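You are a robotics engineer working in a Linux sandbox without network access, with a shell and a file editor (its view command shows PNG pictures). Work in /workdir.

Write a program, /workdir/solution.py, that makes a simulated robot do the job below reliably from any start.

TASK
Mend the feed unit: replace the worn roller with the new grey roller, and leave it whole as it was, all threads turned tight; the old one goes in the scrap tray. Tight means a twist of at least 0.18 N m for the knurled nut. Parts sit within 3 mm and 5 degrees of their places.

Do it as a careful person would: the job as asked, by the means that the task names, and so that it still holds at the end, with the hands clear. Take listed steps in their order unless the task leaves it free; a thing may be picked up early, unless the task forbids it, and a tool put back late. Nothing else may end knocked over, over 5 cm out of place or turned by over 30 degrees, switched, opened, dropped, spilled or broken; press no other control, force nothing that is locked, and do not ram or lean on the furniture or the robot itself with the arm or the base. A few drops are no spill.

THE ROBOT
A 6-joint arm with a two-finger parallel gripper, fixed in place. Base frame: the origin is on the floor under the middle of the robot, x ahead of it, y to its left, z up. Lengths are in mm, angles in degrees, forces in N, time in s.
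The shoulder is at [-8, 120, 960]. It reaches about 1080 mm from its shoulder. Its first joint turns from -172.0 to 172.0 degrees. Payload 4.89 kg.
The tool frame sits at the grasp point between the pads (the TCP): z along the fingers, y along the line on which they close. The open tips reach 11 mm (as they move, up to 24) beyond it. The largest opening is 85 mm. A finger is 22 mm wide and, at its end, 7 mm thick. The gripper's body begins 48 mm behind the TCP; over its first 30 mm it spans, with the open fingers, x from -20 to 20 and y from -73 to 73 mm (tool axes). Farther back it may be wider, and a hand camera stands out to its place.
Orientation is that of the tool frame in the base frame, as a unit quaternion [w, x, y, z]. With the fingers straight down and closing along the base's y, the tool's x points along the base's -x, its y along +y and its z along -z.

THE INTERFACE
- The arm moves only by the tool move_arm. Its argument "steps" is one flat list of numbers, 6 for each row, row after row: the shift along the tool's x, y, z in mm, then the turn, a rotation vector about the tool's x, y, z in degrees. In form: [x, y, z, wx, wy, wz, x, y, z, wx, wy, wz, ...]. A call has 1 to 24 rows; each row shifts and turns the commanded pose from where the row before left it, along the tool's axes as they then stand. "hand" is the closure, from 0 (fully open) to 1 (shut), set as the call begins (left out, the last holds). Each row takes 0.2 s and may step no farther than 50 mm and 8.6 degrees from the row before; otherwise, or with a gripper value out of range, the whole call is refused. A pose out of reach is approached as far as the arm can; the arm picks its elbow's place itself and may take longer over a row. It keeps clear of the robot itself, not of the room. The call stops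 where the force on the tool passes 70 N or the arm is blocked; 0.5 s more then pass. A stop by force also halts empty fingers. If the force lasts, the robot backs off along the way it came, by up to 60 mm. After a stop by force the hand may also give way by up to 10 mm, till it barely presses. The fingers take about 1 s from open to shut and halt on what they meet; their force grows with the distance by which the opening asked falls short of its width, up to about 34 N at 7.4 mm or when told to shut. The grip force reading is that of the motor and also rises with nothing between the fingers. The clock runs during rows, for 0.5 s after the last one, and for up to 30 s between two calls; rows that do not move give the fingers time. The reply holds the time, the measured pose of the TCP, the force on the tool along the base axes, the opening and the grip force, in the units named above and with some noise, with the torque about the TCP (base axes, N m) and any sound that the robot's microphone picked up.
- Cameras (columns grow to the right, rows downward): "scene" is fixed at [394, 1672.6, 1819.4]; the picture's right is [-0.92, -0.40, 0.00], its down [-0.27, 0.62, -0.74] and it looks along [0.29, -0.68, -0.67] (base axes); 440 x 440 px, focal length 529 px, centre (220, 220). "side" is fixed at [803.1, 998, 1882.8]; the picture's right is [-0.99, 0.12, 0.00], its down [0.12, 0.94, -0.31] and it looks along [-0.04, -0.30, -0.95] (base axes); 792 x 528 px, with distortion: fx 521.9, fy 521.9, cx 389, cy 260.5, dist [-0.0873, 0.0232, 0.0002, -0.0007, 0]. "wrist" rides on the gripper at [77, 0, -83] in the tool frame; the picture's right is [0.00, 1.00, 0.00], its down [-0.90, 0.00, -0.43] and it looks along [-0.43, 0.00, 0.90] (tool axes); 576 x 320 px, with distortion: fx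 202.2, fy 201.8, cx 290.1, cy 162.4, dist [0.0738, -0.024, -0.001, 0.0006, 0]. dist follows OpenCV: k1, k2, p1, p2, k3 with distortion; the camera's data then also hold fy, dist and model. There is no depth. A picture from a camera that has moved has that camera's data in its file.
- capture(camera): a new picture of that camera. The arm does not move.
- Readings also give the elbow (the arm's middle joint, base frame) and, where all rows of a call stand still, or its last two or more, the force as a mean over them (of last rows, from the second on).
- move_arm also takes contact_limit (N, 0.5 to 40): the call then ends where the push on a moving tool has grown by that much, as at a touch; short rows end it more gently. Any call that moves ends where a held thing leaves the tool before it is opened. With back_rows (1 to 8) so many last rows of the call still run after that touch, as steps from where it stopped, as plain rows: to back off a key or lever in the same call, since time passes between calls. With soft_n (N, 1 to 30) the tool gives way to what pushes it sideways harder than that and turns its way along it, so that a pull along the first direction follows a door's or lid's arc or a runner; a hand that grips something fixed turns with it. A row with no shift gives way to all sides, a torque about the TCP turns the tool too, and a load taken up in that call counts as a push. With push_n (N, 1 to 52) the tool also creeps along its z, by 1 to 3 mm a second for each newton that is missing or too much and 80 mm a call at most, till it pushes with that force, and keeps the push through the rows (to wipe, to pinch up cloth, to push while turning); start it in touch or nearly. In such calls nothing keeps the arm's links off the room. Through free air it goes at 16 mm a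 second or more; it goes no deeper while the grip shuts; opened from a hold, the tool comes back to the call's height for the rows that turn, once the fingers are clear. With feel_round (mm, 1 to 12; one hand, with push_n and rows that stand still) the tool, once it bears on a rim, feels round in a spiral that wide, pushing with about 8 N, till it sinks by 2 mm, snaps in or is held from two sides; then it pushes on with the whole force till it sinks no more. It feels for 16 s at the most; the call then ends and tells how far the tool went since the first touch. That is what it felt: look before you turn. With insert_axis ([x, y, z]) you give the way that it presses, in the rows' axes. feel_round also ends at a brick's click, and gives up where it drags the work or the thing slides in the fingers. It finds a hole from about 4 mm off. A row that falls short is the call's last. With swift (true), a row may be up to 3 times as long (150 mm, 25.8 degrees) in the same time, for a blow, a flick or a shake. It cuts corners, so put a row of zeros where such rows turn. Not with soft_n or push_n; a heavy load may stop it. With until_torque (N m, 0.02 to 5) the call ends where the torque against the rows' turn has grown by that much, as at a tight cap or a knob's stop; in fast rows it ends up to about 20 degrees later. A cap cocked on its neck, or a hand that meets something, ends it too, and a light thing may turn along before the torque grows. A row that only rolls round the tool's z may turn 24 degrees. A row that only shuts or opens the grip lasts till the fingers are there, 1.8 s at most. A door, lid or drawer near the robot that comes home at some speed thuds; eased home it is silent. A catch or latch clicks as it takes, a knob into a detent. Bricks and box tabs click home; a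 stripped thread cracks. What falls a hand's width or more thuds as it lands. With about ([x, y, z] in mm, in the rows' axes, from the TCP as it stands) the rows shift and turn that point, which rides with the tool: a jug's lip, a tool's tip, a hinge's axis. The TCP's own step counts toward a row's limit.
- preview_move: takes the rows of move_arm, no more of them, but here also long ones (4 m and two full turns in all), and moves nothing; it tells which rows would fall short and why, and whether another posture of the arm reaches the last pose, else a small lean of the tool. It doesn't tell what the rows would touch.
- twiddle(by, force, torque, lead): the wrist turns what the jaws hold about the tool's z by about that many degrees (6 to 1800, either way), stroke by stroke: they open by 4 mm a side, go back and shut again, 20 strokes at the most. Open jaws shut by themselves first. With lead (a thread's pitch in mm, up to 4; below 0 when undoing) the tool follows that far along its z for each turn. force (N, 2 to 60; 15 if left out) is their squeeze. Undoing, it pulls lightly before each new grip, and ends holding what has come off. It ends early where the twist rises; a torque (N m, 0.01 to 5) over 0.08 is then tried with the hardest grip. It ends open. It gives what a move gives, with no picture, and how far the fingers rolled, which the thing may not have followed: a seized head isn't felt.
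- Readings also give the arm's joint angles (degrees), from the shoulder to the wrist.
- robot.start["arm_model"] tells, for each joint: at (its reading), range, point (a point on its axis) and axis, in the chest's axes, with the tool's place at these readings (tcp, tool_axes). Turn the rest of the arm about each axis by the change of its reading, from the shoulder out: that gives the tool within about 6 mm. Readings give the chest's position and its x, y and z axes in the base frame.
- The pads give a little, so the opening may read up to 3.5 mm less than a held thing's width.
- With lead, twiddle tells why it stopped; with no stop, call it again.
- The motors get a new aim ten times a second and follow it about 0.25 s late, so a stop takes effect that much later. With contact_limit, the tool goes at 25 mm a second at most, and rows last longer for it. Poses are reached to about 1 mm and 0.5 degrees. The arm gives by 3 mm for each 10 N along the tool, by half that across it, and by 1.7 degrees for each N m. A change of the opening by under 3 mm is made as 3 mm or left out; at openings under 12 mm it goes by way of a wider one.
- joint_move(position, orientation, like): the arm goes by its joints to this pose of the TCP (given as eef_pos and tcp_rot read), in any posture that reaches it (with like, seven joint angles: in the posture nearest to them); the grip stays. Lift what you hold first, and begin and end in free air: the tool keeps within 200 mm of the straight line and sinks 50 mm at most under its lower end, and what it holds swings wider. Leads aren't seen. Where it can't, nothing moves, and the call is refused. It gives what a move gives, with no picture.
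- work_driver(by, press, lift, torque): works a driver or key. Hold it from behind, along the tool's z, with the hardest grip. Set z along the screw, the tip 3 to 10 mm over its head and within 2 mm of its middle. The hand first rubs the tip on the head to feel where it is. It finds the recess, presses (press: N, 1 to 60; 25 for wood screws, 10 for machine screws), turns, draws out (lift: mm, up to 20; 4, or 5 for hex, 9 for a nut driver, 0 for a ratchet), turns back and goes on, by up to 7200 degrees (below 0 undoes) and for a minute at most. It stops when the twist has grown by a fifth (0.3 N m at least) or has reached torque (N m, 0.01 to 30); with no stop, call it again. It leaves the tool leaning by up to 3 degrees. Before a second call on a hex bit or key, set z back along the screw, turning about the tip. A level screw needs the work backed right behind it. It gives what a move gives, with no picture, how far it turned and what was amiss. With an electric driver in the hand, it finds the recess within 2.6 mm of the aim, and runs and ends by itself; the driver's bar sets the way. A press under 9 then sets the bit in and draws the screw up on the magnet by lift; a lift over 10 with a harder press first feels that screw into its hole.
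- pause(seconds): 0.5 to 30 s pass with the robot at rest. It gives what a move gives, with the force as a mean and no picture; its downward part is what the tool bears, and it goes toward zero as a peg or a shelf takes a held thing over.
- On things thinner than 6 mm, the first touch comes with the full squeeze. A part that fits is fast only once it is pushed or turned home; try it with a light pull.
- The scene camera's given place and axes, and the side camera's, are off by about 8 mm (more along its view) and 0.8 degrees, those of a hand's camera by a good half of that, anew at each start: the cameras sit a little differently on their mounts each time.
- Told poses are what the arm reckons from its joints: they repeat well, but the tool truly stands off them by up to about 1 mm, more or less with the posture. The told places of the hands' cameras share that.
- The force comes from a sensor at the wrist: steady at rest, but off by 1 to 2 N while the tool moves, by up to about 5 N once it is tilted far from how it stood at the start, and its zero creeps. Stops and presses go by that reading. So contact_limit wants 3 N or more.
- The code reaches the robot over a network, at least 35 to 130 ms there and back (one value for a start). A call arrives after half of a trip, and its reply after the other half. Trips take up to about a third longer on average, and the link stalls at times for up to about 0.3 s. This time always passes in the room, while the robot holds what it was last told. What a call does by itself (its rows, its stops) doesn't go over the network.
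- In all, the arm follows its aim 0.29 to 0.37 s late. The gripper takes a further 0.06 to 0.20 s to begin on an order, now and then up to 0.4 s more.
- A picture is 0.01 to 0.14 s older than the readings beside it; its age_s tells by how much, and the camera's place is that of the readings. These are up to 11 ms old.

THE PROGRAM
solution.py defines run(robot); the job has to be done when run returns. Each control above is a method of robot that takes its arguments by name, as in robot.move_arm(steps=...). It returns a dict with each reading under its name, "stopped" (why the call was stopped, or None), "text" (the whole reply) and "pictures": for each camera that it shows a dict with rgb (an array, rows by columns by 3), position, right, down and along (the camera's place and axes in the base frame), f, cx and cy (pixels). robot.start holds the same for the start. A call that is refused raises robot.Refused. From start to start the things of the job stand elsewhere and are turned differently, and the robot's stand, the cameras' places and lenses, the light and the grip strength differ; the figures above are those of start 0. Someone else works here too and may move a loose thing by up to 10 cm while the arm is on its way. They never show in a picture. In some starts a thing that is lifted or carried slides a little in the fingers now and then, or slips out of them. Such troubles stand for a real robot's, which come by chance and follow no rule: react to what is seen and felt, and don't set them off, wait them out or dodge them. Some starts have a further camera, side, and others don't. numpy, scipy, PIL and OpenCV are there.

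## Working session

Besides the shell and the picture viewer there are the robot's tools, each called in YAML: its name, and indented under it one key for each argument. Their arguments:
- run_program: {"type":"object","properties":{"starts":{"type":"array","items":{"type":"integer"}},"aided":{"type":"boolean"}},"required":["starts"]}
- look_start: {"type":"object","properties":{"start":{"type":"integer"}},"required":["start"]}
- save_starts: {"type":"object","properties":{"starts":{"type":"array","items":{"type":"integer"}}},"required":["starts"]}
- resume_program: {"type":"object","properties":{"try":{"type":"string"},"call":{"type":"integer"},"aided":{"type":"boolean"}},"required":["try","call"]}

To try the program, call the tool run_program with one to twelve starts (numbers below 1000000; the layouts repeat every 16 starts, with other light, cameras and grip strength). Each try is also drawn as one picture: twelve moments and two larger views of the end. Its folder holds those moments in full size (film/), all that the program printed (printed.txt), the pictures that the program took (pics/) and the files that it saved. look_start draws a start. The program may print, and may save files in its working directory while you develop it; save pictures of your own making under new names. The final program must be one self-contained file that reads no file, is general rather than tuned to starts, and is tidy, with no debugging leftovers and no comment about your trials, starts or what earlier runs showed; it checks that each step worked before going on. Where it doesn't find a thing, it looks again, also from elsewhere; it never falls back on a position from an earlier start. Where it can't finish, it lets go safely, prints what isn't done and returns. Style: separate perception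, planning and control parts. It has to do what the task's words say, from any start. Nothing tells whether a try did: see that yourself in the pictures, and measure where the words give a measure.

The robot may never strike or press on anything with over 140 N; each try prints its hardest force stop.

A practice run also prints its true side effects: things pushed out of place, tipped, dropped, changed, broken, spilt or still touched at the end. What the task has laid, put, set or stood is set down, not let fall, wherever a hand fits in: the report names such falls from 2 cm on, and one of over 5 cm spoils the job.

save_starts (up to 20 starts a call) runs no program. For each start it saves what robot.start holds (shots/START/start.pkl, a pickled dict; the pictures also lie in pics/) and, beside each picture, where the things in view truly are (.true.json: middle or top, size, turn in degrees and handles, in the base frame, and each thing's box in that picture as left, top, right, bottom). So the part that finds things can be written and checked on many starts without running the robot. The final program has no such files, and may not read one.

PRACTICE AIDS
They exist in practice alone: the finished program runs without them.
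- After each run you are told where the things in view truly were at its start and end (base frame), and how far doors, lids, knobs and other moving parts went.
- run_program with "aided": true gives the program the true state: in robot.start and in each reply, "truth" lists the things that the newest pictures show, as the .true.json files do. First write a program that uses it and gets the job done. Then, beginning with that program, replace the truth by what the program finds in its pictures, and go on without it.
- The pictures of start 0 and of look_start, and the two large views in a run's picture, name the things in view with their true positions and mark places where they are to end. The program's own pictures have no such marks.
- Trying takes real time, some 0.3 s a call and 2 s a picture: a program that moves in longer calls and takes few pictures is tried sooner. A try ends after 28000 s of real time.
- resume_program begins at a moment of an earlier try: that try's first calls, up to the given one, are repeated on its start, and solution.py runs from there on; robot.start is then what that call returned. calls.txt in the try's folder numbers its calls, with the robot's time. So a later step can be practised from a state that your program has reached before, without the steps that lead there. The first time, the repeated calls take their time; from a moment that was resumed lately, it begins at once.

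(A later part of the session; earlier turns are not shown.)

run_program:
  starts: [23,24,27,32,36,29]
  aided: true

```text
start 23: the program ran to its end; ended at 655 s after 395 calls; force stops 16, the hardest at 102 N; side effects: none; picture: runs/015_start23/film.png
truly, at the start (base frame, mm): feed unit middle [838.0, -195.0, 831.0], turned -54.0 degrees; drive gear middle [838.0, -195.0, 807.0], turned -54.0 degrees; grey roller middle [698.0, -326.0, 800.0], turned 80.0 degrees; bridge plate middle [838.0, -195.0, 869.0], turned -54.0 degrees; knurled nut middle [807.0, -153.0, 881.0], turned -54.0 degrees; knurled nut middle [868.0, -237.0, 881.0], turned -54.0 degrees; worn roller middle [838.0, -195.0, 832.0], turned -54.0 degrees; scrap top [668.0, -477.0, 784.0], turned -72.0 degrees; scrap tray middle [668.0, -477.0, 794.0], turned -72.0 degrees
truly, at the end (base frame, mm): feed unit middle [817.0, -233.0, 831.0], turned -86.0 degrees; drive gear middle [817.0, -233.0, 807.0], turned -86.0 degrees; grey roller middle [817.0, -233.0, 832.0], turned 113.0 degrees; bridge plate middle [818.0, -233.0, 869.0], turned -86.0 degrees; knurled nut middle [717.0, -220.0, 787.0], turned 28.0 degrees; knurled nut middle [821.0, -285.0, 881.0], turned 49.0 degrees; worn roller middle [664.0, -476.0, 804.0], turned -139.0 degrees; scrap top [668.0, -477.0, 784.0], turned -72.0 degrees; chestnut leather offcut middle [900.0, -350.0, 781.0], turned -140.0 degrees; spindle feed knob middle [958.0, -255.0, 808.0], turned to 0.0 degrees (shut -180.0, open 180.0); wide knurled knob middle [962.0, -198.0, 813.0], turned to 0.0 degrees (shut -180.0, open 180.0); skiver switch middle [882.0, -473.0, 831.0], turned to 9.0 degrees (shut 9.0, open -9.0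); foot lift lever middle [1023.0, -93.0, 1037.0], turned to -0.0 degrees (shut 0.0, open 60.0); brown leather middle [979.0, -80.0, 879.0], turned to 0.6 degrees (shut 0.0, open 80.0); speed dial middle [880.0, -524.0, 834.0], turned to -45.0 degrees (shut -45.0, open 45.0); presser foot middle [1061.0, -123.0, 952.0], slid to 0.4 (shut 0.0, open 8.0)
truly, parts that move: foot lift lever turns from 0 (shut) to 60 (open) degrees: -0 at the start, -0 to -0 on the way, -0 at the end; brown leather turns from 0 (shut) to 80 (open) degrees: 0.6 at the start, 0.6 to 0.6 on the way, 0.6 at the end; thickness dial turns from -60 (shut) to 120 (open) degrees: 0 at the start, 0 to 0 on the way, 0 at the end; brown leather turns from 0 (shut) to 80 (open) degrees: 0.6 at the start, 0.6 to 0.6 on the way, 0.6 at the end; presser foot slides from 0 (shut) to 8 (open) mm: 0.4 at the start, 0.4 to 0.4 on the way, 0.4 at the end; brown leather turns from 0 (shut) to 80 (open) degrees: -0.5 at the start, -0.5 to -0.5 on the way, -0.5 at the end; emery roller turns from 0 (shut) to 360 (open) degrees: 0 at the start, 0 to 0 on the way, 0 at the end; wide knurled knob turns from -180 (shut) to 180 (open) degrees: 0 at the start, 0 to 0 on the way, 0 at the end
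rying again: the hand didn't get to its place (stopped in row 5: the force on the tool passed its limit at 93 N (the readings are from after the stop); the commanded pose is now the measured one)
Trying again: the hand didn't get to its place (stopped in row 5: the force on the tool passed its limit at 89 N (the readings are from after the stop); the commanded pose is now the measured one)
Trying again: the hand didn't get to its place (stopped in row 5: the force on the tool passed its limit at 99 N (the readings are from after the stop); the commanded pose is now the measured one)
Trying again: the hand didn't get to its place (stopped in row 5: the force on the tool passed its limit at 95 N (the readings are from after the stop); the commanded pose is now the measured one)
Trying again: the hand didn't get to its place (stopped in row 5: the force on the tool passed its limit at 92 N (the readings are from after the stop); the commanded pose is now the measured one)
Trying again: the hand didn't get to its place (stopped in row 5: the force on the tool passed its limit at 102 N (the readings are from after the stop); the commanded pose is now the measured one)
Trying again: the hand didn't get to its place (stopped in row 5: the force on the tool passed its limit at 99 N (the readings are from after the stop); the commanded pose is now the measured one)
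Trying again: the hand didn't get to its place (stopped in row 5: the force on the tool passed its limit at 94 N (the readings are from after the stop); the commanded pose is now the measured one)
Trying again: the hand didn't get to its place (stopped in row 5: the force on the tool passed its limit at 101 N (the readings are from after the stop); the commanded pose is now the measured one)
Trying again: the hand didn't get to its place (stopped in row 5: the force on the tool passed its limit at 97 N (the readings are from after the stop); the commanded pose is now the measured one)
Trying again: the hand didn't get to its place (stopped in row 5: the force on the tool passed its limit at 93 N (the readings are from after the stop); the commanded pose is now the measured one)
Stopped, since too much went wrong, last: the hand didn't get to its place (stopped in row 5: the force on the tool passed its limit at 93 N (the readings are from after the stop); the commanded pose is now the measured one). Not done: the knurled nut is not fitted; the knurled nut is not fitted.
sim 655 real 921 cpu 34 calls 395

start 24: the program ran to its end; ended at 833 s after 475 calls; force stops 0; side effects: none; picture: runs/015_start24/film.png
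truly, at the start (base frame, mm): feed unit middle [675.0, 608.0, 831.0], turned 31.0 degrees; drive gear middle [675.0, 608.0, 807.0], turned 31.0 degrees; grey roller middle [722.0, 508.0, 800.0], turned 136.0 degrees; bridge plate middle [675.0, 608.0, 869.0], turned 31.0 degrees; knurled nut middle [631.0, 581.0, 881.0], turned 31.0 degrees; knurled nut middle [720.0, 635.0, 881.0], turned 31.0 degrees; worn roller middle [675.0, 608.0, 832.0], turned 31.0 degrees; scrap top [815.0, 303.0, 784.0], turned -63.0 degrees; feed unit leaflet middle [347.0, 723.0, 913.0], turned -47.0 degrees
truly, at the end (base frame, mm): feed unit middle [675.0, 609.0, 831.0], turned 33.0 degrees; drive gear middle [675.0, 609.0, 807.0], turned 34.0 degrees; grey roller middle [675.0, 610.0, 832.0], turned 168.0 degrees; bridge plate middle [675.0, 609.0, 869.0], turned 34.0 degrees; knurled nut middle [631.0, 581.0, 881.0], turned -30.0 degrees; knurled nut middle [718.0, 638.0, 881.0], turned 131.0 degrees; worn roller middle [815.0, 300.0, 804.0], turned 32.0 degrees; scrap top [815.0, 303.0, 784.0], turned -63.0 degrees; scrap tray middle [815.0, 303.0, 794.0], turned -63.0 degrees; speed dial middle [957.0, 429.0, 834.0], turned to -45.0 degrees (shut -45.0, open 45.0); skiver switch middle [923.0, 466.0, 831.0], turned to 9.0 degrees (shut 9.0, open -9.0); bench brush middle [1055.0, 244.0, 798.0], turned -45.0 degrees; chestnut leather offcut middle [848.0, 566.0, 781.0], turned -95.0 degrees; burnishing wheel middle [1123.0, 405.0, 875.0], turned to 0.0 degrees (shut 0.0, open 360.0); burnisher switch middle [1128.0, 279.0, 817.0], turned to 9.0 degrees (shut 9.0, open -9.0); hand wheel middle [1004.0, 622.0, 846.0], turned to 0.0 degrees (shut 0.0, open 360.0)
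truly, parts that move: foot lift lever turns from 0 (shut) to 60 (open) degrees: -0 at the start, -0 to -0 on the way, -0 at the end; brown leather turns from 0 (shut) to 80 (open) degrees: 0.6 at the start, 0.6 to 0.6 on the way, 0.6 at the end; thickness dial turns from -60 (shut) to 120 (open) degrees: 0 at the start, 0 to 0 on the way, 0 at the end; presser foot slides from 0 (shut) to 8 (open) mm: 0.4 at the start, 0.4 to 0.4 on the way, 0.4 at the end; small knurled knob turns from -180 (shut) to 180 (open) degrees: 0 at the start, 0 to 0 on the way, 0 at the end; wide knurled knob turns from -180 (shut) to 180 (open) degrees: 0 at the start, 0 to 0 on the way, 0 at the end; spindle feed knob turns from -180 (shut) to 180 (open) degrees: 0 at the start, 0 to 0 on the way, 0 at the end; brown leather turns from 0 (shut) to 80 (open) degrees: 0.6 at the start, 0.6 to 0.6 on the way, 0.6 at the end
Done: the grey roller is in, both nuts are tight and the worn roller is in the tray.
sim 833 real 1067 cpu 31 calls 475

start 27: the program ran to its end; ended at 622 s after 365 calls; force stops 4, the hardest at 70 N; side effects: none; picture: runs/015_start27/film.png
truly, at the start (base frame, mm): feed unit middle [678.0, 588.0, 831.0], turned -85.0 degrees; drive gear middle [678.0, 588.0, 807.0], turned -85.0 degrees; grey roller middle [835.0, 507.0, 800.0], turned 161.0 degrees; brass bush middle [678.0, 588.0, 858.0], turned -85.0 degrees; bridge plate middle [678.0, 588.0, 869.0], turned -85.0 degrees; knurled nut middle [674.0, 640.0, 881.0], turned -85.0 degrees; knurled nut middle [682.0, 536.0, 881.0], turned -85.0 degrees; worn roller middle [678.0, 588.0, 832.0], turned -85.0 degrees; scrap top [873.0, 360.0, 784.0], turned -36.0 degrees
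truly, at the end (base frame, mm): feed unit middle [678.0, 588.0, 831.0], turned -85.0 degrees; drive gear middle [678.0, 588.0, 807.0], turned -85.0 degrees; grey roller middle [678.0, 588.0, 832.0], turned 110.0 degrees; brass bush middle [678.0, 588.0, 858.0], turned -86.0 degrees; bridge plate middle [626.0, 491.0, 784.0], turned -47.0 degrees; knurled nut middle [570.0, 599.0, 787.0], turned 134.0 degrees; knurled nut middle [738.0, 455.0, 787.0], turned 94.0 degrees; worn roller middle [875.0, 356.0, 804.0], turned -100.0 degrees; scrap top [873.0, 360.0, 784.0], turned -36.0 degrees; scrap tray middle [873.0, 360.0, 794.0], turned -36.0 degrees; tan leather offcut middle [746.0, 788.0, 781.0], turned -15.0 degrees; chestnut leather offcut middle [955.0, 601.0, 781.0], turned -95.0 degrees; chestnut trial strip middle [661.0, 838.0, 781.0], turned -49.0 degrees; wide knurled knob middle [891.0, 752.0, 813.0], turned to 0.0 degrees (shut -180.0, open 180.0); spindle feed knob middle [928.0, 709.0, 808.0], turned to 0.0 degrees (shut -180.0, open 180.0); small knurled knob middle [825.0, 830.0, 839.0], turned to 0.0 degrees (shut -180.0, open 180.0)
truly, parts that move: foot lift lever turns from 0 (shut) to 60 (open) degrees: -0 at the start, -0 to -0 on the way, -0 at the end; wide knurled knob turns from -180 (shut) to 180 (open) degrees: 0 at the start, 0 to 0 on the way, 0 at the end; small knurled knob turns from -180 (shut) to 180 (open) degrees: 0 at the start, 0 to 0 on the way, 0 at the end; brown leather turns from 0 (shut) to 80 (open) degrees: 0.6 at the start, -0 to 0.6 on the way, -0 at the end; spindle feed knob turns from -180 (shut) to 180 (open) degrees: 0 at the start, 0 to 0 on the way, 0 at the end; roller tilt knob turns from -180 (shut) to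 180 (open) degrees: 0 at the start, 0 to 0 on the way, 0 at the end; skiver switch turns from 9 (shut) to -9 (open) degrees: 9 at the start, 9 to 9 on the way, 9 at the end; speed dial turns from -45 (shut) to 45 (open) degrees: -45 at the start, -45 to -45 on the way, -45 at the end
Trying again: the bridge plate is not where it was
Trying again: the hand didn't get to its place (stopped in row 10: the force on the tool passed its limit at 70 N (the readings are from after the stop); the commanded pose is now the measured one)
Trying again: the hand didn't get to its place (None)
Trying again: the hand didn't get to its place (stopped in row 3: the force on the tool passed its limit at 70 N (the readings are from after the stop); the commanded pose is now the measured one)
Trying again: the hand didn't get to its place (stopped in row 3: the force on the tool passed its limit at 70 N (the readings are from after the stop); the commanded pose is now the measured one)
Trying again: the hand didn't get to its place (None)
Trying again: the hand didn't get to its place (stopped in row 3: the force on the tool passed its limit at 70 N (the readings are from after the stop); the commanded pose is now the measured one)
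Trying again: the hand didn't get to its place (None)
Trying again: the hand didn't get to its place (None)
Trying again: the fingers met something on the way down
Trying again: the fingers met something on the way down
Trying again: the fingers met something on the way down
Trying again: the fingers met something on the way down
Trying again: the fingers met something on the way down
Trying again: the fingers met something on the way down
Trying again: the fingers met something on the way down
Trying again: the fingers met something on the way down
Stopped, since too much went wrong, last: the fingers met something on the way down. Not done: the bridge plate is not fitted; the knurled nut is not fitted; the knurled nut is not fitted.
sim 622 real 731 cpu 27 calls 365

start 32: the program ran to its end; ended at 892 s after 557 calls; force stops 0; side effects: none; picture: runs/015_start32/film.png
truly, at the start (base frame, mm): feed unit middle [581.0, 523.0, 831.0], turned -49.0 degrees; drive gear middle [581.0, 523.0, 807.0], turned -49.0 degrees; grey roller middle [726.0, 470.0, 800.0], turned 150.0 degrees; bridge plate middle [581.0, 523.0, 869.0], turned -49.0 degrees; knurled nut middle [547.0, 563.0, 881.0], turned -49.0 degrees; knurled nut middle [615.0, 484.0, 881.0], turned -49.0 degrees; worn roller middle [581.0, 523.0, 832.0], turned -49.0 degrees; scrap top [837.0, 369.0, 784.0], turned -60.0 degrees; feed unit leaflet middle [359.0, 768.0, 913.0], turned -47.0 degrees
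truly, at the end (base frame, mm): feed unit middle [580.0, 523.0, 831.0], turned -50.0 degrees; drive gear middle [580.0, 523.0, 807.0], turned -50.0 degrees; grey roller middle [580.0, 523.0, 832.0], turned -92.0 degrees; bridge plate middle [580.0, 522.0, 869.0], turned -50.0 degrees; knurled nut middle [547.0, 562.0, 881.0], turned 142.0 degrees; knurled nut middle [614.0, 483.0, 881.0], turned 79.0 degrees; worn roller middle [838.0, 367.0, 804.0], turned -164.0 degrees; scrap top [837.0, 369.0, 784.0], turned -60.0 degrees; scrap tray middle [837.0, 369.0, 794.0], turned -60.0 degrees; skiver switch middle [958.0, 501.0, 831.0], turned to 9.0 degrees (shut 9.0, open -9.0); speed dial middle [993.0, 464.0, 834.0], turned to -45.0 degrees (shut -45.0, open 45.0); chestnut leather offcut middle [884.0, 601.0, 781.0], turned -95.0 degrees; burnishing wheel middle [1158.0, 440.0, 875.0], turned to 0.0 degrees (shut 0.0, open 360.0); bench brush middle [1090.0, 280.0, 798.0], turned -45.0 degrees; burnisher switch middle [1163.0, 314.0, 817.0], turned to 9.0 degrees (shut 9.0, open -9.0); hand wheel middle [1039.0, 658.0, 846.0], turned to 0.0 degrees (shut 0.0, open 360.0)
truly, parts that move: foot lift lever turns from 0 (shut) to 60 (open) degrees: -0 at the start, -0 to -0 on the way, -0 at the end; brown leather turns from 0 (shut) to 80 (open) degrees: 0.6 at the start, -0 to 0.6 on the way, -0 at the end; thickness dial turns from -60 (shut) to 120 (open) degrees: 0 at the start, 0 to 0 on the way, 0 at the end; presser foot slides from 0 (shut) to 8 (open) mm: 0.4 at the start, 0.4 to 0.4 on the way, 0.4 at the end; small knurled knob turns from -180 (shut) to 180 (open) degrees: 0 at the start, 0 to 0 on the way, 0 at the end; skiver switch turns from 9 (shut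) to -9 (open) degrees: 9 at the start, 9 to 9 on the way, 9 at the end; spindle feed knob turns from -180 (shut) to 180 (open) degrees: 0 at the start, 0 to 0 on the way, 0 at the end; wide knurled knob turns from -180 (shut) to 180 (open) degrees: 0 at the start, 0 to 0 on the way, 0 at the end
Done: the grey roller is in, both nuts are tight and the worn roller is in the tray.
sim 892 real 1106 cpu 30 calls 557

start 36: the program ran to its end; ended at 883 s after 553 calls; force stops 0; side effects: none; picture: runs/015_start36/film.png
truly, at the start (base frame, mm): feed unit middle [593.0, 500.0, 831.0], turned -31.0 degrees; drive gear middle [593.0, 500.0, 807.0], turned -31.0 degrees; grey roller middle [656.0, 396.0, 800.0], turned 123.0 degrees; bridge plate middle [593.0, 500.0, 869.0], turned -31.0 degrees; knurled nut middle [548.0, 527.0, 881.0], turned -31.0 degrees; knurled nut middle [637.0, 473.0, 881.0], turned -31.0 degrees; worn roller middle [593.0, 500.0, 832.0], turned -31.0 degrees; scrap top [775.0, 231.0, 784.0], turned -26.0 degrees; feed unit leaflet middle [339.0, 680.0, 913.0], turned -46.0 degrees; tan leather offcut middle [640.0, 682.0, 781.0], turned -15.0 degrees; chestnut trial strip middle [555.0, 732.0, 781.0], turned -49.0 degrees; foot lift lever middle [754.0, 764.0, 1037.0], turned to -0.0 degrees (shut 0.0, open 60.0); brown leather middle [713.0, 742.0, 879.0], turned to 0.6 degrees (shut 0.0, open 80.0); brown leather middle [450.0, 772.0, 784.0], turned to -0.0 degrees (shut 0.0, open 80.0)
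truly, at the end (base frame, mm): feed unit middle [592.0, 499.0, 831.0], turned -31.0 degrees; drive gear middle [592.0, 499.0, 807.0], turned -31.0 degrees; grey roller middle [592.0, 499.0, 832.0], turned 134.0 degrees; brass bush middle [592.0, 499.0, 858.0], turned -12.0 degrees; bridge plate middle [592.0, 499.0, 869.0], turned -31.0 degrees; knurled nut middle [547.0, 526.0, 881.0], turned 157.0 degrees; knurled nut middle [637.0, 473.0, 881.0], turned 73.0 degrees; worn roller middle [779.0, 232.0, 804.0], turned -76.0 degrees; scrap top [775.0, 231.0, 784.0], turned -26.0 degrees; scrap tray middle [775.0, 231.0, 794.0], turned -26.0 degrees; speed dial middle [957.0, 358.0, 834.0], turned to -45.0 degrees (shut -45.0, open 45.0); skiver switch middle [923.0, 395.0, 831.0], turned to 9.0 degrees (shut 9.0, open -9.0); chestnut leather offcut middle [848.0, 495.0, 781.0], turned -95.0 degrees; bench brush middle [1055.0, 174.0, 798.0], turned -45.0 degrees; burnishing wheel middle [1123.0, 334.0, 875.0], turned to 0.0 degrees (shut 0.0, open 360.0); burnisher switch middle [1128.0, 208.0, 817.0], turned to 9.0 degrees (shut 9.0, open -9.0)
truly, parts that move: foot lift lever turns from 0 (shut) to 60 (open) degrees: -0 at the start, -0 to -0 on the way, -0 at the end; brown leather turns from 0 (shut) to 80 (open) degrees: 0.6 at the start, 0.6 to 0.6 on the way, 0.6 at the end; brown leather turns from 0 (shut) to 80 (open) degrees: -0 at the start, -0 to -0 on the way, -0 at the end; thickness dial turns from -60 (shut) to 120 (open) degrees: 0 at the start, 0 to 0 on the way, 0 at the end; presser foot slides from 0 (shut) to 8 (open) mm: 0.4 at the start, 0.4 to 0.4 on the way, 0.4 at the end; small knurled knob turns from -180 (shut) to 180 (open) degrees: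 0 at the start, 0 to 0 on the way, 0 at the end; brown leather turns from 0 (shut) to 80 (open) degrees: -0.5 at the start, -0.5 to -0.5 on the way, -0.5 at the end; brown leather turns from 0 (shut) to 80 (open) degrees: 0.6 at the start, 0.6 to 0.6 on the way, 0.6 at the end
Done: the grey roller is in, both nuts are tight and the worn roller is in the tray.
sim 883 real 1152 cpu 27 calls 553

start 29: the program ran to its end; ended at 798 s after 474 calls; force stops 0; side effects: none; picture: runs/015_start29/film.png
truly, at the start (base frame, mm): feed unit middle [633.0, 651.0, 831.0], turned -2.0 degrees; drive gear middle [633.0, 651.0, 807.0], turned -2.0 degrees; grey roller middle [704.0, 507.0, 800.0], turned 158.0 degrees; brass bush middle [633.0, 651.0, 858.0], turned -2.0 degrees; bridge plate middle [633.0, 651.0, 869.0], turned -2.0 degrees; knurled nut middle [581.0, 653.0, 881.0], turned -2.0 degrees; knurled nut middle [685.0, 649.0, 881.0], turned -2.0 degrees; worn roller middle [633.0, 651.0, 832.0], turned -2.0 degrees; scrap top [758.0, 357.0, 784.0], turned -70.0 degrees
truly, at the end (base frame, mm): feed unit middle [633.0, 649.0, 831.0], turned 2.0 degrees; drive gear middle [633.0, 649.0, 807.0], turned 2.0 degrees; grey roller middle [633.0, 649.0, 832.0], turned -123.0 degrees; bridge plate middle [633.0, 649.0, 869.0], turned 2.0 degrees; knurled nut middle [581.0, 647.0, 881.0], turned -137.0 degrees; knurled nut middle [685.0, 650.0, 881.0], turned 74.0 degrees; worn roller middle [760.0, 354.0, 804.0], turned -151.0 degrees; scrap top [758.0, 357.0, 784.0], turned -70.0 degrees; scrap tray middle [758.0, 357.0, 794.0], turned -70.0 degrees; speed dial middle [922.0, 464.0, 834.0], turned to -45.0 degrees (shut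 -45.0, open 45.0); skiver switch middle [887.0, 501.0, 831.0], turned to 9.0 degrees (shut 9.0, open -9.0); chestnut leather offcut middle [813.0, 601.0, 781.0], turned -95.0 degrees; bench brush middle [1020.0, 280.0, 798.0], turned -45.0 degrees; burnishing wheel middle [1087.0, 440.0, 875.0], turned to 0.0 degrees (shut 0.0, open 360.0); burnisher switch middle [1092.0, 314.0, 817.0], turned to 9.0 degrees (shut 9.0, open -9.0); hand wheel middle [969.0, 658.0, 846.0], turned to 0.0 degrees (shut 0.0, open 360.0)
truly, parts that move: foot lift lever turns from 0 (shut) to 60 (open) degrees: -0 at the start, -0 to -0 on the way, -0 at the end; brown leather turns from 0 (shut) to 80 (open) degrees: 0.6 at the start, -0 to 0.6 on the way, 0.6 at the end; thickness dial turns from -60 (shut) to 120 (open) degrees: 0 at the start, 0 to 0 on the way, 0 at the end; presser foot slides from 0 (shut) to 8 (open) mm: 0.4 at the start, 0.4 to 0.4 on the way, 0.4 at the end; small knurled knob turns from -180 (shut) to 180 (open) degrees: 0 at the start, 0 to 0 on the way, 0 at the end; wide knurled knob turns from -180 (shut) to 180 (open) degrees: 0 at the start, 0 to 0 on the way, 0 at the end; spindle feed knob turns from -180 (shut) to 180 (open) degrees: 0 at the start, 0 to 0 on the way, 0 at the end; brown leather turns from 0 (shut) to 80 (open) degrees: 0.6 at the start, 0.6 to 0.6 on the way, 0.6 at the end
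Done: the grey roller is in, both nuts are tight and the worn roller is in the tray.
sim 798 real 987 cpu 30 calls 474
```

```bash
cd /workdir && grep -n '!' runs/015_start23/log.txt | head -5 | cut -c1-200; n=$(grep -n '!' runs/015_start23/log.txt | head -1 | cut -d: -f1); sed -n "$((n-45)),$((n+40))p" runs/015_start23/log.txt | cut -c1-210
```

```text
456: 356  593.1   ! fit Mishap('the knurled nut is not seen on its seat')
487: 375  621.4     ! pick Mishap("the hand didn't get to its place (None)")
488: 375  621.4    ! fetch Mishap("the hand didn't get to its place (None)")
489: 375  621.4   ! fit Mishap("the hand didn't get to its place (None)")
495: 376  624.0      ! travel Mishap("the hand didn't get to its place (stopped in row 10: the force on the tool passed its limit at 90 N (the readings are from after the stop); the commanded pose is 
 313  517.4    . 10 {'swift': True} [866.7, -240.0, 900.3] y65 t0.3 F [-0.1, -0.4, 0.0] Mz 0.0 o 36.0 
 314  518.8    . 1 {'hand': 1.0} [866.7, -240.1, 900.5] y65 t0.3 F [-0.2, -0.4, 1.0] Mz -0.02 o 25.2 
 315  521.3    . 8 {'until_torque': 0.15} [866.2, -241.1, 899.9] y-116 t0.3 F [-1.0, -3.2, -0.1] Mz 0.03 o 25.2 
 316  522.4    . 1 {'hand': 0.58} [866.5, -240.1, 899.8] y-115 t0.1 F [0.1, -0.6, 0.6] Mz -0.01 o 36.0 
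 317  525.0    . 10 {'swift': True} [866.7, -240.1, 900.8] y65 t0.2 F [0.1, -0.6, -0.1] Mz 0.0 o 36.0 
 318  526.3    . 1 {'hand': 1.0} [866.7, -240.1, 900.9] y65 t0.2 F [0.1, -1.0, 0.0] Mz -0.01 o 25.2 
 319  528.6    . 8 {'until_torque': 0.15} [866.1, -240.9, 900.2] y-116 t0.3 F [-1.3, -2.2, 2.9] Mz 0.03 o 25.2 
 320  529.8    . 1 {'hand': 0.58} [866.5, -239.9, 899.9] y-116 t0.3 F [-0.1, -1.0, -0.3] Mz 0.0 o 36.0 
 321  532.5    . 10 {'swift': True} [866.6, -240.0, 900.1] y65 t0.3 F [0.0, -0.9, 0.1] Mz 0.0 o 36.0 
 322  534.0    . 1 {'hand': 1.0} [866.8, -240.1, 900.2] y64 t0.3 F [0.9, -1.0, 0.3] Mz -0.02 o 25.2 
 323  536.3    . 8 {'until_torque': 0.15} [866.2, -241.2, 899.6] y-116 t0.2 F [-1.0, -2.8, 0.6] Mz 0.01 o 25.2 
 324  537.5    . 1 {'hand': 0.58} [866.4, -240.3, 899.5] y-115 t0.2 F [0.0, -0.7, 0.3] Mz -0.01 o 36.0 
 325  540.2    . 10 {'swift': True} [866.6, -240.5, 900.5] y65 t0.3 F [0.1, -0.8, -0.5] Mz 0.01 o 36.0 
 326  541.7    . 1 {'hand': 1.0} [866.5, -240.4, 900.6] y65 t0.4 F [-0.4, -0.3, -0.4] Mz -0.02 o 25.2 
 327  543.9    . 8 {'until_torque': 0.15} [866.2, -240.9, 900.1] y-115 t0.3 F [0.6, -0.6, 0.2] Mz 0.02 o 25.2 
 328  545.0    . 1 {'hand': 0.58} [866.2, -240.9, 900.0] y-115 t0.3 F [-0.2, -0.6, -0.1] Mz -0.01 o 36.0 
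 329  547.7    . 10 {'swift': True} [866.2, -240.6, 900.4] y65 t0.2 F [-0.1, -0.8, 0.1] Mz 0.0 o 36.0 
 330  549.1    . 1 {'hand': 1.0} [866.4, -240.7, 900.4] y64 t0.1 F [0.4, -1.5, 0.4] Mz -0.01 o 25.2 
 331  551.4    . 8 {'until_torque': 0.15} [866.3, -240.7, 900.1] y-115 t0.1 F [0.0, -0.8, 0.3] Mz 0.03 o 25.2 
 332  552.5    . 1 {'hand': 0.58} [866.4, -240.7, 900.1] y-115 t0.1 F [-0.5, -0.9, 0.4] Mz -0.01 o 36.0 
 333  555.2    . 10 {'swift': True} [865.7, -240.6, 900.2] y65 t0.3 F [0.0, -0.5, 0.0] Mz 0.0 o 36.0 
 334  556.5    . 1 {'hand': 1.0} [866.4, -240.8, 900.3] y65 t0.1 F [2.2, -1.5, 0.4] Mz -0.01 o 25.2 
 335  558.7    . 8 {'until_torque': 0.15} [866.5, -240.4, 899.8] y-115 t0.2 F [0.2, -0.5, 0.2] Mz 0.04 o 25.2 
 336  560.0    . 1 {'hand': 0.58} [866.5, -240.4, 899.8] y-115 t0.2 F [-0.2, -0.5, 0.4] Mz 0.01 o 36.0 
 337  562.7    . 10 {'swift': True} [866.5, -240.5, 900.4] y65 t0.3 F [-0.4, -0.7, 0.6] Mz -0.01 o 36.0 
 338  564.1    . 1 {'hand': 1.0} [866.5, -240.5, 899.8] y65 t0.3 F [1.5, -1.7, 0.1] Mz 0.0 o 25.2 
 339  568.8    . 20 {'until_torque': 0.15} [866.6, -240.7, 899.4] y-115 t0.2 F [-0.7, -0.3, 0.5] Mz 0.02 o 25.2 
 340  569.9    . 1 {'hand': 0.58} [866.6, -240.7, 899.4] y-115 t0.2 F [-0.5, -0.8, 0.0] Mz -0.01 o 36.0 
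 341  572.5    . 10 {'swift': True} [866.4, -240.7, 899.7] y65 t0.1 F [-0.2, -0.4, 0.1] Mz 0.0 o 36.0 
 342  573.8    . 1 {'hand': 1.0} [866.3, -240.5, 900.9] y65 t0.1 F [-0.2, -0.8, 0.2] Mz 0.01 o 25.2 
 343  578.5    . 20 {'until_torque': 0.15} [866.5, -240.3, 900.5] y-115 t0.2 F [0.2, -1.0, 2.7] Mz 0.06 o 25.2 
 344  579.8    . 1 {'hand': 0.58} [866.4, -240.5, 899.7] y-115 t0.2 F [-0.2, -0.8, 0.9] Mz 0.01 o 36.0 
 345  582.4    . 10 {'swift': True} [866.3, -240.4, 900.4] y65 t0.1 F [-0.5, -0.8, 0.5] Mz -0.01 o 36.0 
 346  583.9    . 1 {'hand': 1.0} [866.5, -240.5, 900.5] y64 t0.1 F [0.3, -1.2, 1.0] Mz -0.01 o 25.2 
 347  585.2    . 20 {'until_torque': 0.15} [866.5, -240.5, 900.4] y47 t0.3 F [-0.3, 0.1, 0.8] Mz -0.14 o 25.2 S 3: the torque grew by the amount asked; the commanded pose
 347  585.2    > wrench 
 348  586.0     . 1  [866.5, -240.5, 900.4] y45 t0.3 F [-0.5, -1.0, -0.1] Mz 0.16 o 25.2 
 349  586.9     . 1  [866.5, -240.5, 900.4] y42 t0.3 F [-0.3, -0.9, 0.1] Mz 0.16 o 25.2 
 350  587.8     . 1  [866.5, -240.5, 900.4] y39 t0.2 F [0.0, -1.1, 0.2] Mz 0.23 o 25.2 
 351  588.7     . 1  [866.6, -240.5, 900.4] y36 t0.2 F [0.2, -0.7, 0.4] Mz 0.26 o 25.2 
 352  589.5     . 1  [866.6, -240.4, 900.3] y33 t0.3 F [-0.1, -0.8, 0.1] Mz 0.32 o 25.2 
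 353  590.4     . 1  [866.6, -240.4, 900.3] y30 t0.2 F [0.2, -1.0, 0.3] Mz 0.33 o 25.2 
 354  591.7    . 1 {'hand': 0.58} [866.6, -240.4, 900.3] y30 t0.3 F [-0.4, -1.1, 0.3] Mz 0.0 o 36.0 
 355  593.1    . 4 {'swift': False} [866.4, -240.7, 926.2] y30 t0.3 F [-0.1, -1.0, -0.6] Mz -0.02 o 36.0 
 356  593.1   = is_seated knurled nut-1 False err [2.1 3.2 0.5] yaw 76.0 tilt 0 0.65/81 cpu 0.0
 356  593.1   ! fit Mishap('the knurled nut is not seen on its seat')
 356  593.1  > recover 
 357  594.3   . 1 {'hand': 0.48} [866.4, -240.7, 926.1] y30 t0.3 F [-0.2, -1.0, 0.1] Mz -0.02 o 44.0 
 358  596.7   . 9 {'contact_limit': 15.0} [866.3, -240.7, 971.5] y30 t0.3 F [-0.4, -0.6, -0.2] Mz -0.03 o 44.0 
 358  596.7  > search knurled nut-1
 358  596.7   > look_around 
 358  596.7    > travel 
 359  598.9     . 7 {'swift': True} [868.4, -236.5, 1000.0] y115 t0.1 F [0.0, -1.0, -0.1] Mz -0.01 o 44.0 
 360  600.3    . 1 {'hand': 0.0} [868.3, -236.5, 999.9] y115 t0.1 F [0.0, -1.2, 0.1] Mz -0.01 o 85.2 
 361  600.3    > travel 
 362  603.1     . 10 {'swift': True} [868.3, -236.5, 1000.4] y-25 t0.1 F [-0.1, -0.8, 0.0] Mz 0.0 o 85.2 
 363  603.1    > travel 
 364  605.9     . 10 {'swift': True} [868.3, -236.6, 1000.5] y-165 t0.1 F [0.0, -1.0, 0.0] Mz -0.01 o 85.2 
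 365  605.9   = is_seated knurled nut-1 False err [2.1 3.2 0.5] yaw 76.0 tilt 0 0.34/169 cpu 0.0
 365  605.9   = candidates knurled nut-1 [('0.61', '[865.9 -239.9 881.5 y0.0 t0.0]', 'err [-0.1  0.1  0.5] yaw 76.0 tilt 0')]  cpu 5.6
 365  605.9  > fit knurled nut-1
 365  605.9   > draw_unit_near 
 365  605.9   > fetch knurled nut-1
 365  605.9    > pick knurled nut-1
 365  605.9     > travel 
 366  613.0      . 3 {'swift': True} [865.5, -240.0, 939.5] y-159 t0.1 F [-0.5, -0.9, -0.1] Mz -0.01 o 85.2 
 367  614.5     . 1 {'hand': 0.55} [865.5, -240.0, 939.6] y-159 t0.1 F [-0.6, -0.8, 0.3] Mz 0.0 o 38.4 
 368  614.5     = track knurled nut-1 True [866.3 -239.8 881.5 y0.0 t0.0] err [0.3 0.2 0.5] yaw 76.0 tilt 0 0.58/74 0.59/74 cpu 0.0
 369  615.6     . 2 {'swift': False} [866.2, -240.3, 923.5] y-159 t0.1 F [-0.6, -0.6, 0.8] Mz 0.01 o 38.4 
 369  615.6     > descend 
 370  617.3      . 5 {'contact_limit': 5.0} [866.2, -240.5, 900.3] y-159 t0.1 F [-0.7, -1.3, 0.6] Mz -0.01 o 38.4 
 371  618.2      . 1  [866.7, -239.6, 900.2] y-160 t0.1 F [-0.8, -1.1, -0.3] Mz 0.0 o 38.4 
 372  618.2     = track knurled nut-1 True [866.0 -240.1 881.5 y0.0 t0.0] err [-0.  -0.1  0.5] yaw 76.0 tilt 0 0.59/98 0.59/98 cpu 0.0
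 373  619.7     . 1 {'hand': 1.0} [867.0, -240.6, 900.4] y-160 t0.1 F [0.2, -3.0, 0.6] Mz 0.02 o 26.0 
 374  619.7     = grip knurled nut was [-0.8 -0.0 18.9 y0.0 t0.1] now [-0.6 -0.7 18.9 y0.0 t0.1] err [ 0.2 -0.1  0.5] yaw 76.0 tilt 0 0.58/67
 375  621.4     . 5 {'swift': False} [866.2, -238.2, 916.5] y-160 t0.5 F [-1.8, 0.3, -19.3] Mz 0.09 o 26.4 
 375  621.4     ! pick Mishap("the hand didn't get to its place (None)")
 375  621.4    ! fetch Mishap("the hand didn't get to its place (None)")
 375  621.4   ! fit Mishap("the hand didn't get to its place (None)")
 375  621.4  > recover 
 375  621.4   > park 
 375  621.4    > set_down 
 375  621.4     > travel 
 376  624.0      . 11 {'swift': False} [818.2, -274.3, 900.4] y-165 t4.0 F [2.6, 0.1, -14.0] Mz -0.36 o 25.6 S 10: the force on the tool passed its limit at 90 N (the re
 376  624.0      ! travel Mishap("the hand didn't get to its place (stopped in row 10: the force on the tool passed its limit at 90 N (the readings are from after the stop); the commanded pose is now the measur
 376  624.0     ! set_down Mishap("the hand didn't get to its place (stopped in row 10: the force on the tool passed its limit at 90 N (the readings are from after the stop); the commanded pose is now the measu
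```

View /workdir/runs/015_start23/film.png

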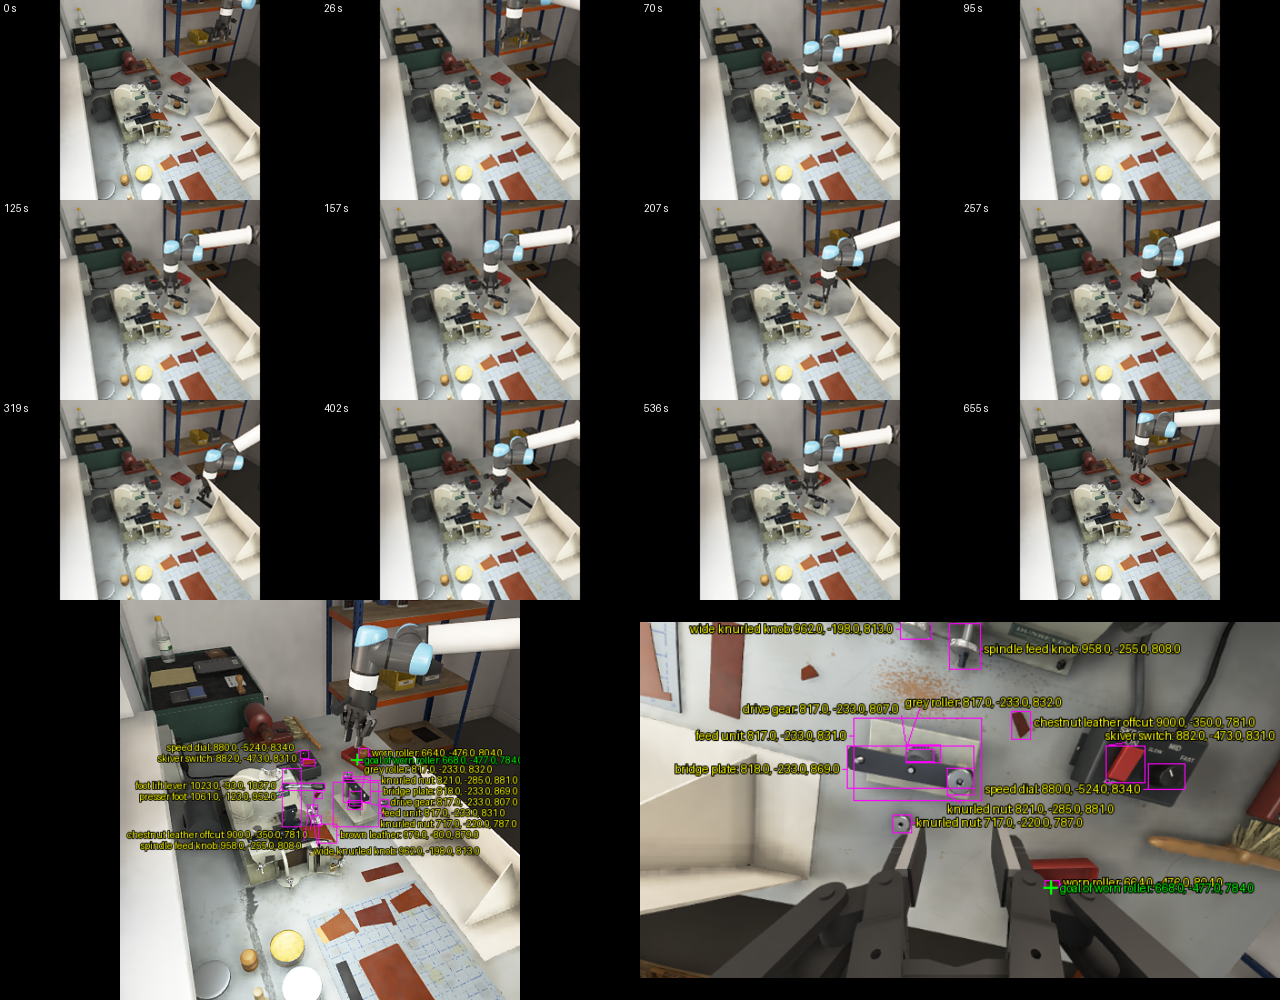

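```bash
cd /workdir && awk '$1>=292 && $1<=313' runs/015_start23/log.txt | cut -c1-200; echo; grep 'track_unit' runs/015_start23/log.txt | cut -c1-150
```

```text
 292  462.2    . 1  [867.8, -237.3, 913.1] y65 t0.3 F [-0.1, -0.4, -0.1] Mz 0.01 o 25.6 
 293  463.1    . 1  [868.5, -237.8, 912.9] y65 t0.3 F [-0.3, -0.5, -0.6] Mz 0.0 o 25.6 
 294  464.9    . 7 {'contact_limit': 5.0} [868.6, -237.4, 905.7] y65 t0.3 F [0.0, 0.0, 0.7] Mz 0.01 o 25.2 S 6: contact; the commanded pose now lies on the row's line,
 295  482.1    . 2 {'push_n': 10, 'feel_round': 3.5} [866.7, -239.8, 904.6] y61 t0.6 F [6.9, -5.5, 6.3] Mz 0.01 o 25.2 
 296  483.0    . 1  [866.7, -239.9, 904.6] y61 t0.7 F [7.4, -5.8, 2.8] Mz 0.02 o 25.2 
 297  484.2    . 2 {'contact_limit': 5.0} [866.7, -239.9, 904.6] y61 t0.7 F [0.1, -0.8, 1.0] Mz 0.01 o 25.2 S 2: contact; the commanded pose now lies on the row's line,
 297  484.2   > start_thread knurled nut-1
 298  488.0    . 16 {'swift': True} [866.0, -241.4, 903.9] y-119 t0.5 F [-1.5, -4.2, 3.0] Mz 0.02 o 25.2 
 299  489.7    . 1 {'hand': 0.58} [865.9, -241.5, 903.8] y-120 t0.4 F [0.1, -0.4, 0.0] Mz 0.0 o 36.0 
 299  489.7   > screw_down knurled nut-1
 300  492.4    . 10 {'swift': True} [866.5, -238.1, 900.2] y65 t0.3 F [-0.2, -0.8, -0.1] Mz 0.0 o 36.0 
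 301  493.9    . 1 {'hand': 1.0} [867.1, -238.5, 900.6] y65 t0.4 F [3.1, -1.5, 0.1] Mz 0.0 o 25.2 
 302  494.7    . 1  [867.1, -238.5, 900.6] y65 t0.4 F [2.6, -1.6, 0.1] Mz 0.0 o 25.2 
 303  497.0    . 8 {'until_torque': 0.15} [865.5, -242.3, 900.3] y-116 t0.3 F [-3.8, -7.5, -0.1] Mz 0.02 o 25.2 
 304  498.8    . 1 {'hand': 0.58} [865.5, -242.4, 900.4] y-116 t0.3 F [0.2, -0.5, -0.1] Mz 0.0 o 36.0 
 305  501.5    . 10 {'swift': True} [867.2, -239.1, 900.6] y65 t0.3 F [0.1, -1.1, 0.0] Mz 0.0 o 36.0 
 306  502.8    . 1 {'hand': 1.0} [867.3, -239.1, 900.7] y65 t0.1 F [0.2, -0.8, 0.1] Mz -0.02 o 25.2 
 307  505.1    . 8 {'until_torque': 0.15} [865.6, -242.0, 900.1] y-115 t0.3 F [-0.9, -6.6, 0.6] Mz 0.02 o 25.2 
 308  506.8    . 1 {'hand': 0.58} [865.6, -242.1, 900.1] y-116 t0.3 F [0.2, -0.4, -0.3] Mz 0.0 o 36.0 
 309  509.4    . 10 {'swift': True} [866.7, -240.1, 900.4] y65 t0.1 F [0.0, -0.9, 0.4] Mz -0.01 o 36.0 
 310  510.7    . 1 {'hand': 1.0} [866.7, -240.1, 900.5] y65 t0.1 F [-0.3, -0.4, 0.8] Mz -0.02 o 25.2 
 311  513.0    . 8 {'until_torque': 0.15} [866.2, -241.2, 900.0] y-115 t0.2 F [-2.8, -4.3, 0.5] Mz 0.03 o 25.2 
 312  514.7    . 1 {'hand': 0.58} [866.1, -241.4, 900.0] y-116 t0.4 F [-0.1, -0.3, -0.1] Mz 0.01 o 36.0 
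 313  517.4    . 10 {'swift': True} [866.7, -240.0, 900.3] y65 t0.3 F [-0.1, -0.4, 0.0] Mz 0.0 o 36.0 

  42   64.0      = track_unit  True [837.7 -195.0 780.5 y126.1 t0.0] err [-0.3  0.   0.5] yaw -54.0 tilt 0 0.67/185 0.67/184 cpu 0.1
 108  180.5      = track_unit  True [837.4 -194.8 780.5 y126.0 t0.0] err [-0.6  0.2  0.5] yaw -54.0 tilt 0 0.53/187 0.53/188 cpu 0.1
 181  302.5      = track_unit  True [837.9 -195.0 780.5 y126.8 t0.0] err [-0.1  0.   0.5] yaw -54.0 tilt 0 0.75/167 0.75/167 cpu 0.1
 193  321.6      = track_unit  True [838.1 -195.2 780.5 y126.3 t0.0] err [ 0.1 -0.2  0.5] yaw -54.0 tilt 0 0.65/301 0.65/301 cpu 0.1
 205  340.9      = track_unit  True [837.7 -195.2 780.5 y126.3 t0.0] err [-0.3 -0.2  0.5] yaw -54.0 tilt 0 0.65/307 0.65/306 cpu 0.1
 230  379.7     = track_unit  True [838.1 -194.9 780.5 y126.1 t0.0] err [0.1 0.1 0.5] yaw -54.0 tilt 0 0.65/253 0.65/253 cpu 0.1
 251  416.1     = track_unit  True [838.2 -195.0 780.5 y126.1 t0.0] err [0.2 0.  0.5] yaw -54.0 tilt 0 0.67/243 0.67/243 cpu 0.1
 271  439.3     = track_unit  True [837.9 -194.7 780.5 y126.1 t0.0] err [-0.1  0.3  0.5] yaw -54.0 tilt 0 0.79/123 0.79/123 cpu 0.1
 290  459.8     = track_unit  True [837.3 -194.8 780.5 y126.3 t0.0] err [-0.7  0.2  0.5] yaw -54.0 tilt 0 0.52/210 0.52/215 cpu 0.1
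```

```bash
cd /workdir && n=$(grep -n '!' runs/015_start27/log.txt | head -1 | cut -d: -f1); sed -n "$((n-12)),$((n+75))p" runs/015_start27/log.txt | grep -v '> travel' | cut -c1-230
```

```text
 269  477.2   > let_go 
 270  478.8    . 1 {'hand': 0.6} [678.1, 588.2, 876.7] y95 t0.5 F [0.0, 0.4, -0.8] Mz 0.01 o 33.8 
 271  480.4    . 4 {'swift': False} [678.6, 588.9, 910.5] y95 t0.5 F [0.0, 0.6, -0.9] Mz 0.01 o 33.8 
 272  480.4   = is_seated brass bush True err [-0.6 -1.8 -0.3] yaw -86.0 tilt 0 0.62/79 cpu 0.0
 272  480.4  > fit bridge plate
 272  480.4   > draw_unit_near 
 272  480.4   > fetch bridge plate
 272  480.4    > pick bridge plate
 273  483.1      . 8 {'swift': True} [654.9, 441.2, 839.5] y135 t0.2 F [0.7, 0.6, 0.0] Mz 0.02 o 33.8 
 274  484.8     . 1 {'hand': 0.58} [654.8, 441.3, 839.5] y135 t0.2 F [0.7, 0.6, 0.0] Mz 0.02 o 36.7 
 275  484.8     = track bridge plate False [654.2 440.7 784.2 y134.9 t0.0] err [ 28.2 -50.3   0.2] yaw -47.0 tilt 0 0.03/227 0.06/223 cpu 0.0
 275  484.8     ! pick Mishap('the bridge plate is not where it was')
 275  484.8    ! fetch Mishap('the bridge plate is not where it was')
 275  484.8   ! fit Mishap('the bridge plate is not where it was')
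 275  484.8  > recover 
 276  486.4   . 1 {'hand': 0.47} [654.8, 441.3, 839.5] y135 t0.2 F [0.8, 0.6, 0.0] Mz 0.02 o 44.6 
 277  489.2   . 10 {'contact_limit': 15.0} [654.7, 441.2, 884.4] y135 t0.2 F [-0.2, 0.4, -1.9] Mz 0.0 o 44.6 
 277  489.2  > search bridge plate
 277  489.2   > look_around 
 278  491.1     . 5 {'swift': True} [654.5, 441.4, 1000.2] y166 t0.2 F [0.7, 0.4, -1.2] Mz 0.01 o 44.6 
 279  492.7    . 1 {'hand': 0.0} [654.6, 441.1, 999.3] y166 t0.2 F [0.4, 0.6, -1.5] Mz 0.01 o 85.0 
 281  495.7     . 10 {'swift': True} [654.6, 441.1, 999.9] y26 t0.2 F [0.6, 0.8, -0.8] Mz 0.01 o 85.0 
 283  498.8     . 10 {'swift': True} [654.8, 441.0, 999.6] y-114 t0.3 F [0.5, 0.3, -1.0] Mz 0.02 o 85.0 
 284  498.8   = is_seated bridge plate False err [52.4 95.2 85.2] yaw -47.0 tilt 0 0.10/284 cpu 0.0
 284  498.8   = candidates bridge plate [('0.86', '[626.2 490.2 784.2 y133.5 t0.0]', 'err [ 0.2 -0.8  0.2] yaw -47.0 tilt 0'), ('0.49', '[590.4 528.0 784.2 y133.5 t0.0]', 'err [-35.6  37.    0.2] yaw -47.0 tilt 0'), ('0.48', '[661
 284  498.8  > fit bridge plate
 284  498.8   > draw_unit_near 
 284  498.8   > fetch bridge plate
 284  498.8    > pick bridge plate
 285  503.3      . 10 {'swift': True} [628.0, 487.7, 847.2] y-50 t0.5 F [0.3, 0.7, -1.2] Mz 0.02 o 85.0 S 10: the force on the tool passed its limit at 70 N (the re
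 285  503.3      ! travel Mishap("the hand didn't get to its place (stopped in row 10: the force on the tool passed its limit at 70 N (the readings are from after the stop); the commanded pose is now the measured one)")
 285  503.3     ! pick Mishap("the hand didn't get to its place (stopped in row 10: the force on the tool passed its limit at 70 N (the readings are from after the stop); the commanded pose is now the measured one)")
 285  503.3    ! fetch Mishap("the hand didn't get to its place (stopped in row 10: the force on the tool passed its limit at 70 N (the readings are from after the stop); the commanded pose is now the measured one)")
 285  503.3   ! fit Mishap("the hand didn't get to its place (stopped in row 10: the force on the tool passed its limit at 70 N (the readings are from after the stop); the commanded pose is now the measured one)")
 285  503.3  > recover 
 286  504.3   . 1 {'hand': 0.0} [628.1, 487.6, 847.6] y-50 t0.2 F [0.5, 0.3, -1.1] Mz 0.01 o 85.0 
 287  506.9   . 9 {'contact_limit': 15.0} [627.8, 487.8, 892.3] y-50 t0.2 F [-0.7, 1.0, -0.7] Mz 0.01 o 85.0 
 287  506.9  > fit bridge plate
 287  506.9   > draw_unit_near 
 287  506.9   > fetch bridge plate
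 287  506.9    > pick bridge plate
 288  508.4      . 3 {'swift': True} [628.3, 489.8, 846.0] y-47 t1.3 F [0.0, -3.5, 11.9] Mz -0.17 o 85.3 
 288  508.4      ! travel Mishap("the hand didn't get to its place (None)")
 288  508.4     ! pick Mishap("the hand didn't get to its place (None)")
 288  508.4    ! fetch Mishap("the hand didn't get to its place (None)")
 288  508.4   ! fit Mishap("the hand didn't get to its place (None)")
 288  508.4  > recover 
 289  509.4   . 1 {'hand': 0.0} [628.3, 489.8, 846.0] y-47 t1.3 F [0.1, -3.2, 11.6] Mz -0.15 o 85.3 
 290  512.2   . 10 {'contact_limit': 15.0} [626.7, 490.1, 884.5] y-47 t0.6 F [0.0, 0.9, -1.2] Mz 0.0 o 85.0 
 290  512.2  > fit bridge plate
 290  512.2   > draw_unit_near 
 290  512.2   > fetch bridge plate
 290  512.2    > pick bridge plate
 291  513.6      . 3 {'swift': True} [626.9, 490.0, 848.6] y-47 t0.4 F [0.5, 0.9, -0.7] Mz 0.02 o 85.0 S 3: the force on the tool passed its limit at 70 N (the rea
 291  513.6      ! travel Mishap("the hand didn't get to its place (stopped in row 3: the force on the tool passed its limit at 70 N (the readings are from after the stop); the commanded pose is now the measured one)")
 291  513.6     ! pick Mishap("the hand didn't get to its place (stopped in row 3: the force on the tool passed its limit at 70 N (the readings are from after the stop); the commanded pose is now the measured one)")
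 291  513.6    ! fetch Mishap("the hand didn't get to its place (stopped in row 3: the force on the tool passed its limit at 70 N (the readings are from after the stop); the commanded pose is now the measured one)")
 291  513.6   ! fit Mishap("the hand didn't get to its place (stopped in row 3: the force on the tool passed its limit at 70 N (the readings are from after the stop); the commanded pose is now the measured one)")
 291  513.6  > recover 
 292  514.6   . 1 {'hand': 0.0} [627.0, 490.0, 848.5] y-47 t0.5 F [0.6, 0.9, -0.7] Mz 0.02 o 85.0 
 293  517.3   . 9 {'contact_limit': 15.0} [626.6, 490.1, 893.5] y-47 t0.6 F [0.0, 0.4, -1.3] Mz 0.01 o 85.0 
 293  517.3  > fit bridge plate
 293  517.3   > draw_unit_near 
 293  517.3   > fetch bridge plate
 293  517.3    > pick bridge plate
 294  518.7      . 3 {'swift': True} [626.7, 490.0, 848.3] y-47 t0.4 F [0.3, 0.3, 0.0] Mz 0.02 o 85.0 S 3: the force on the tool passed its limit at 70 N (the rea
 294  518.7      ! travel Mishap("the hand didn't get to its place (stopped in row 3: the force on the tool passed its limit at 70 N (the readings are from after the stop); the commanded pose is now the measured one)")
 294  518.7     ! pick Mishap("the hand didn't get to its place (stopped in row 3: the force on the tool passed its limit at 70 N (the readings are from after the stop); the commanded pose is now the measured one)")
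 294  518.7    ! fetch Mishap("the hand didn't get to its place (stopped in row 3: the force on the tool passed its limit at 70 N (the readings are from after the stop); the commanded pose is now the measured one)")
 294  518.7   ! fit Mishap("the hand didn't get to its place (stopped in row 3: the force on the tool passed its limit at 70 N (the readings are from after the stop); the commanded pose is now the measured one)")
 294  518.7  > recover 
 295  519.7   . 1 {'hand': 0.0} [626.7, 490.1, 848.4] y-47 t0.5 F [0.5, 1.1, -0.4] Mz 0.02 o 85.0 
 296  522.3   . 9 {'contact_limit': 15.0} [626.8, 490.1, 893.7] y-47 t0.5 F [0.4, 0.9, -1.5] Mz 0.01 o 85.0 
 296  522.3  > fit bridge plate
 296  522.3   > draw_unit_near 
 296  522.3   > fetch bridge plate
 296  522.3    > pick bridge plate
 297  523.7      . 3 {'swift': True} [626.8, 490.5, 845.3] y-47 t1.8 F [-1.0, -0.4, 10.4] Mz 0.02 o 85.3 
 297  523.7      ! travel Mishap("the hand didn't get to its place (None)")
```

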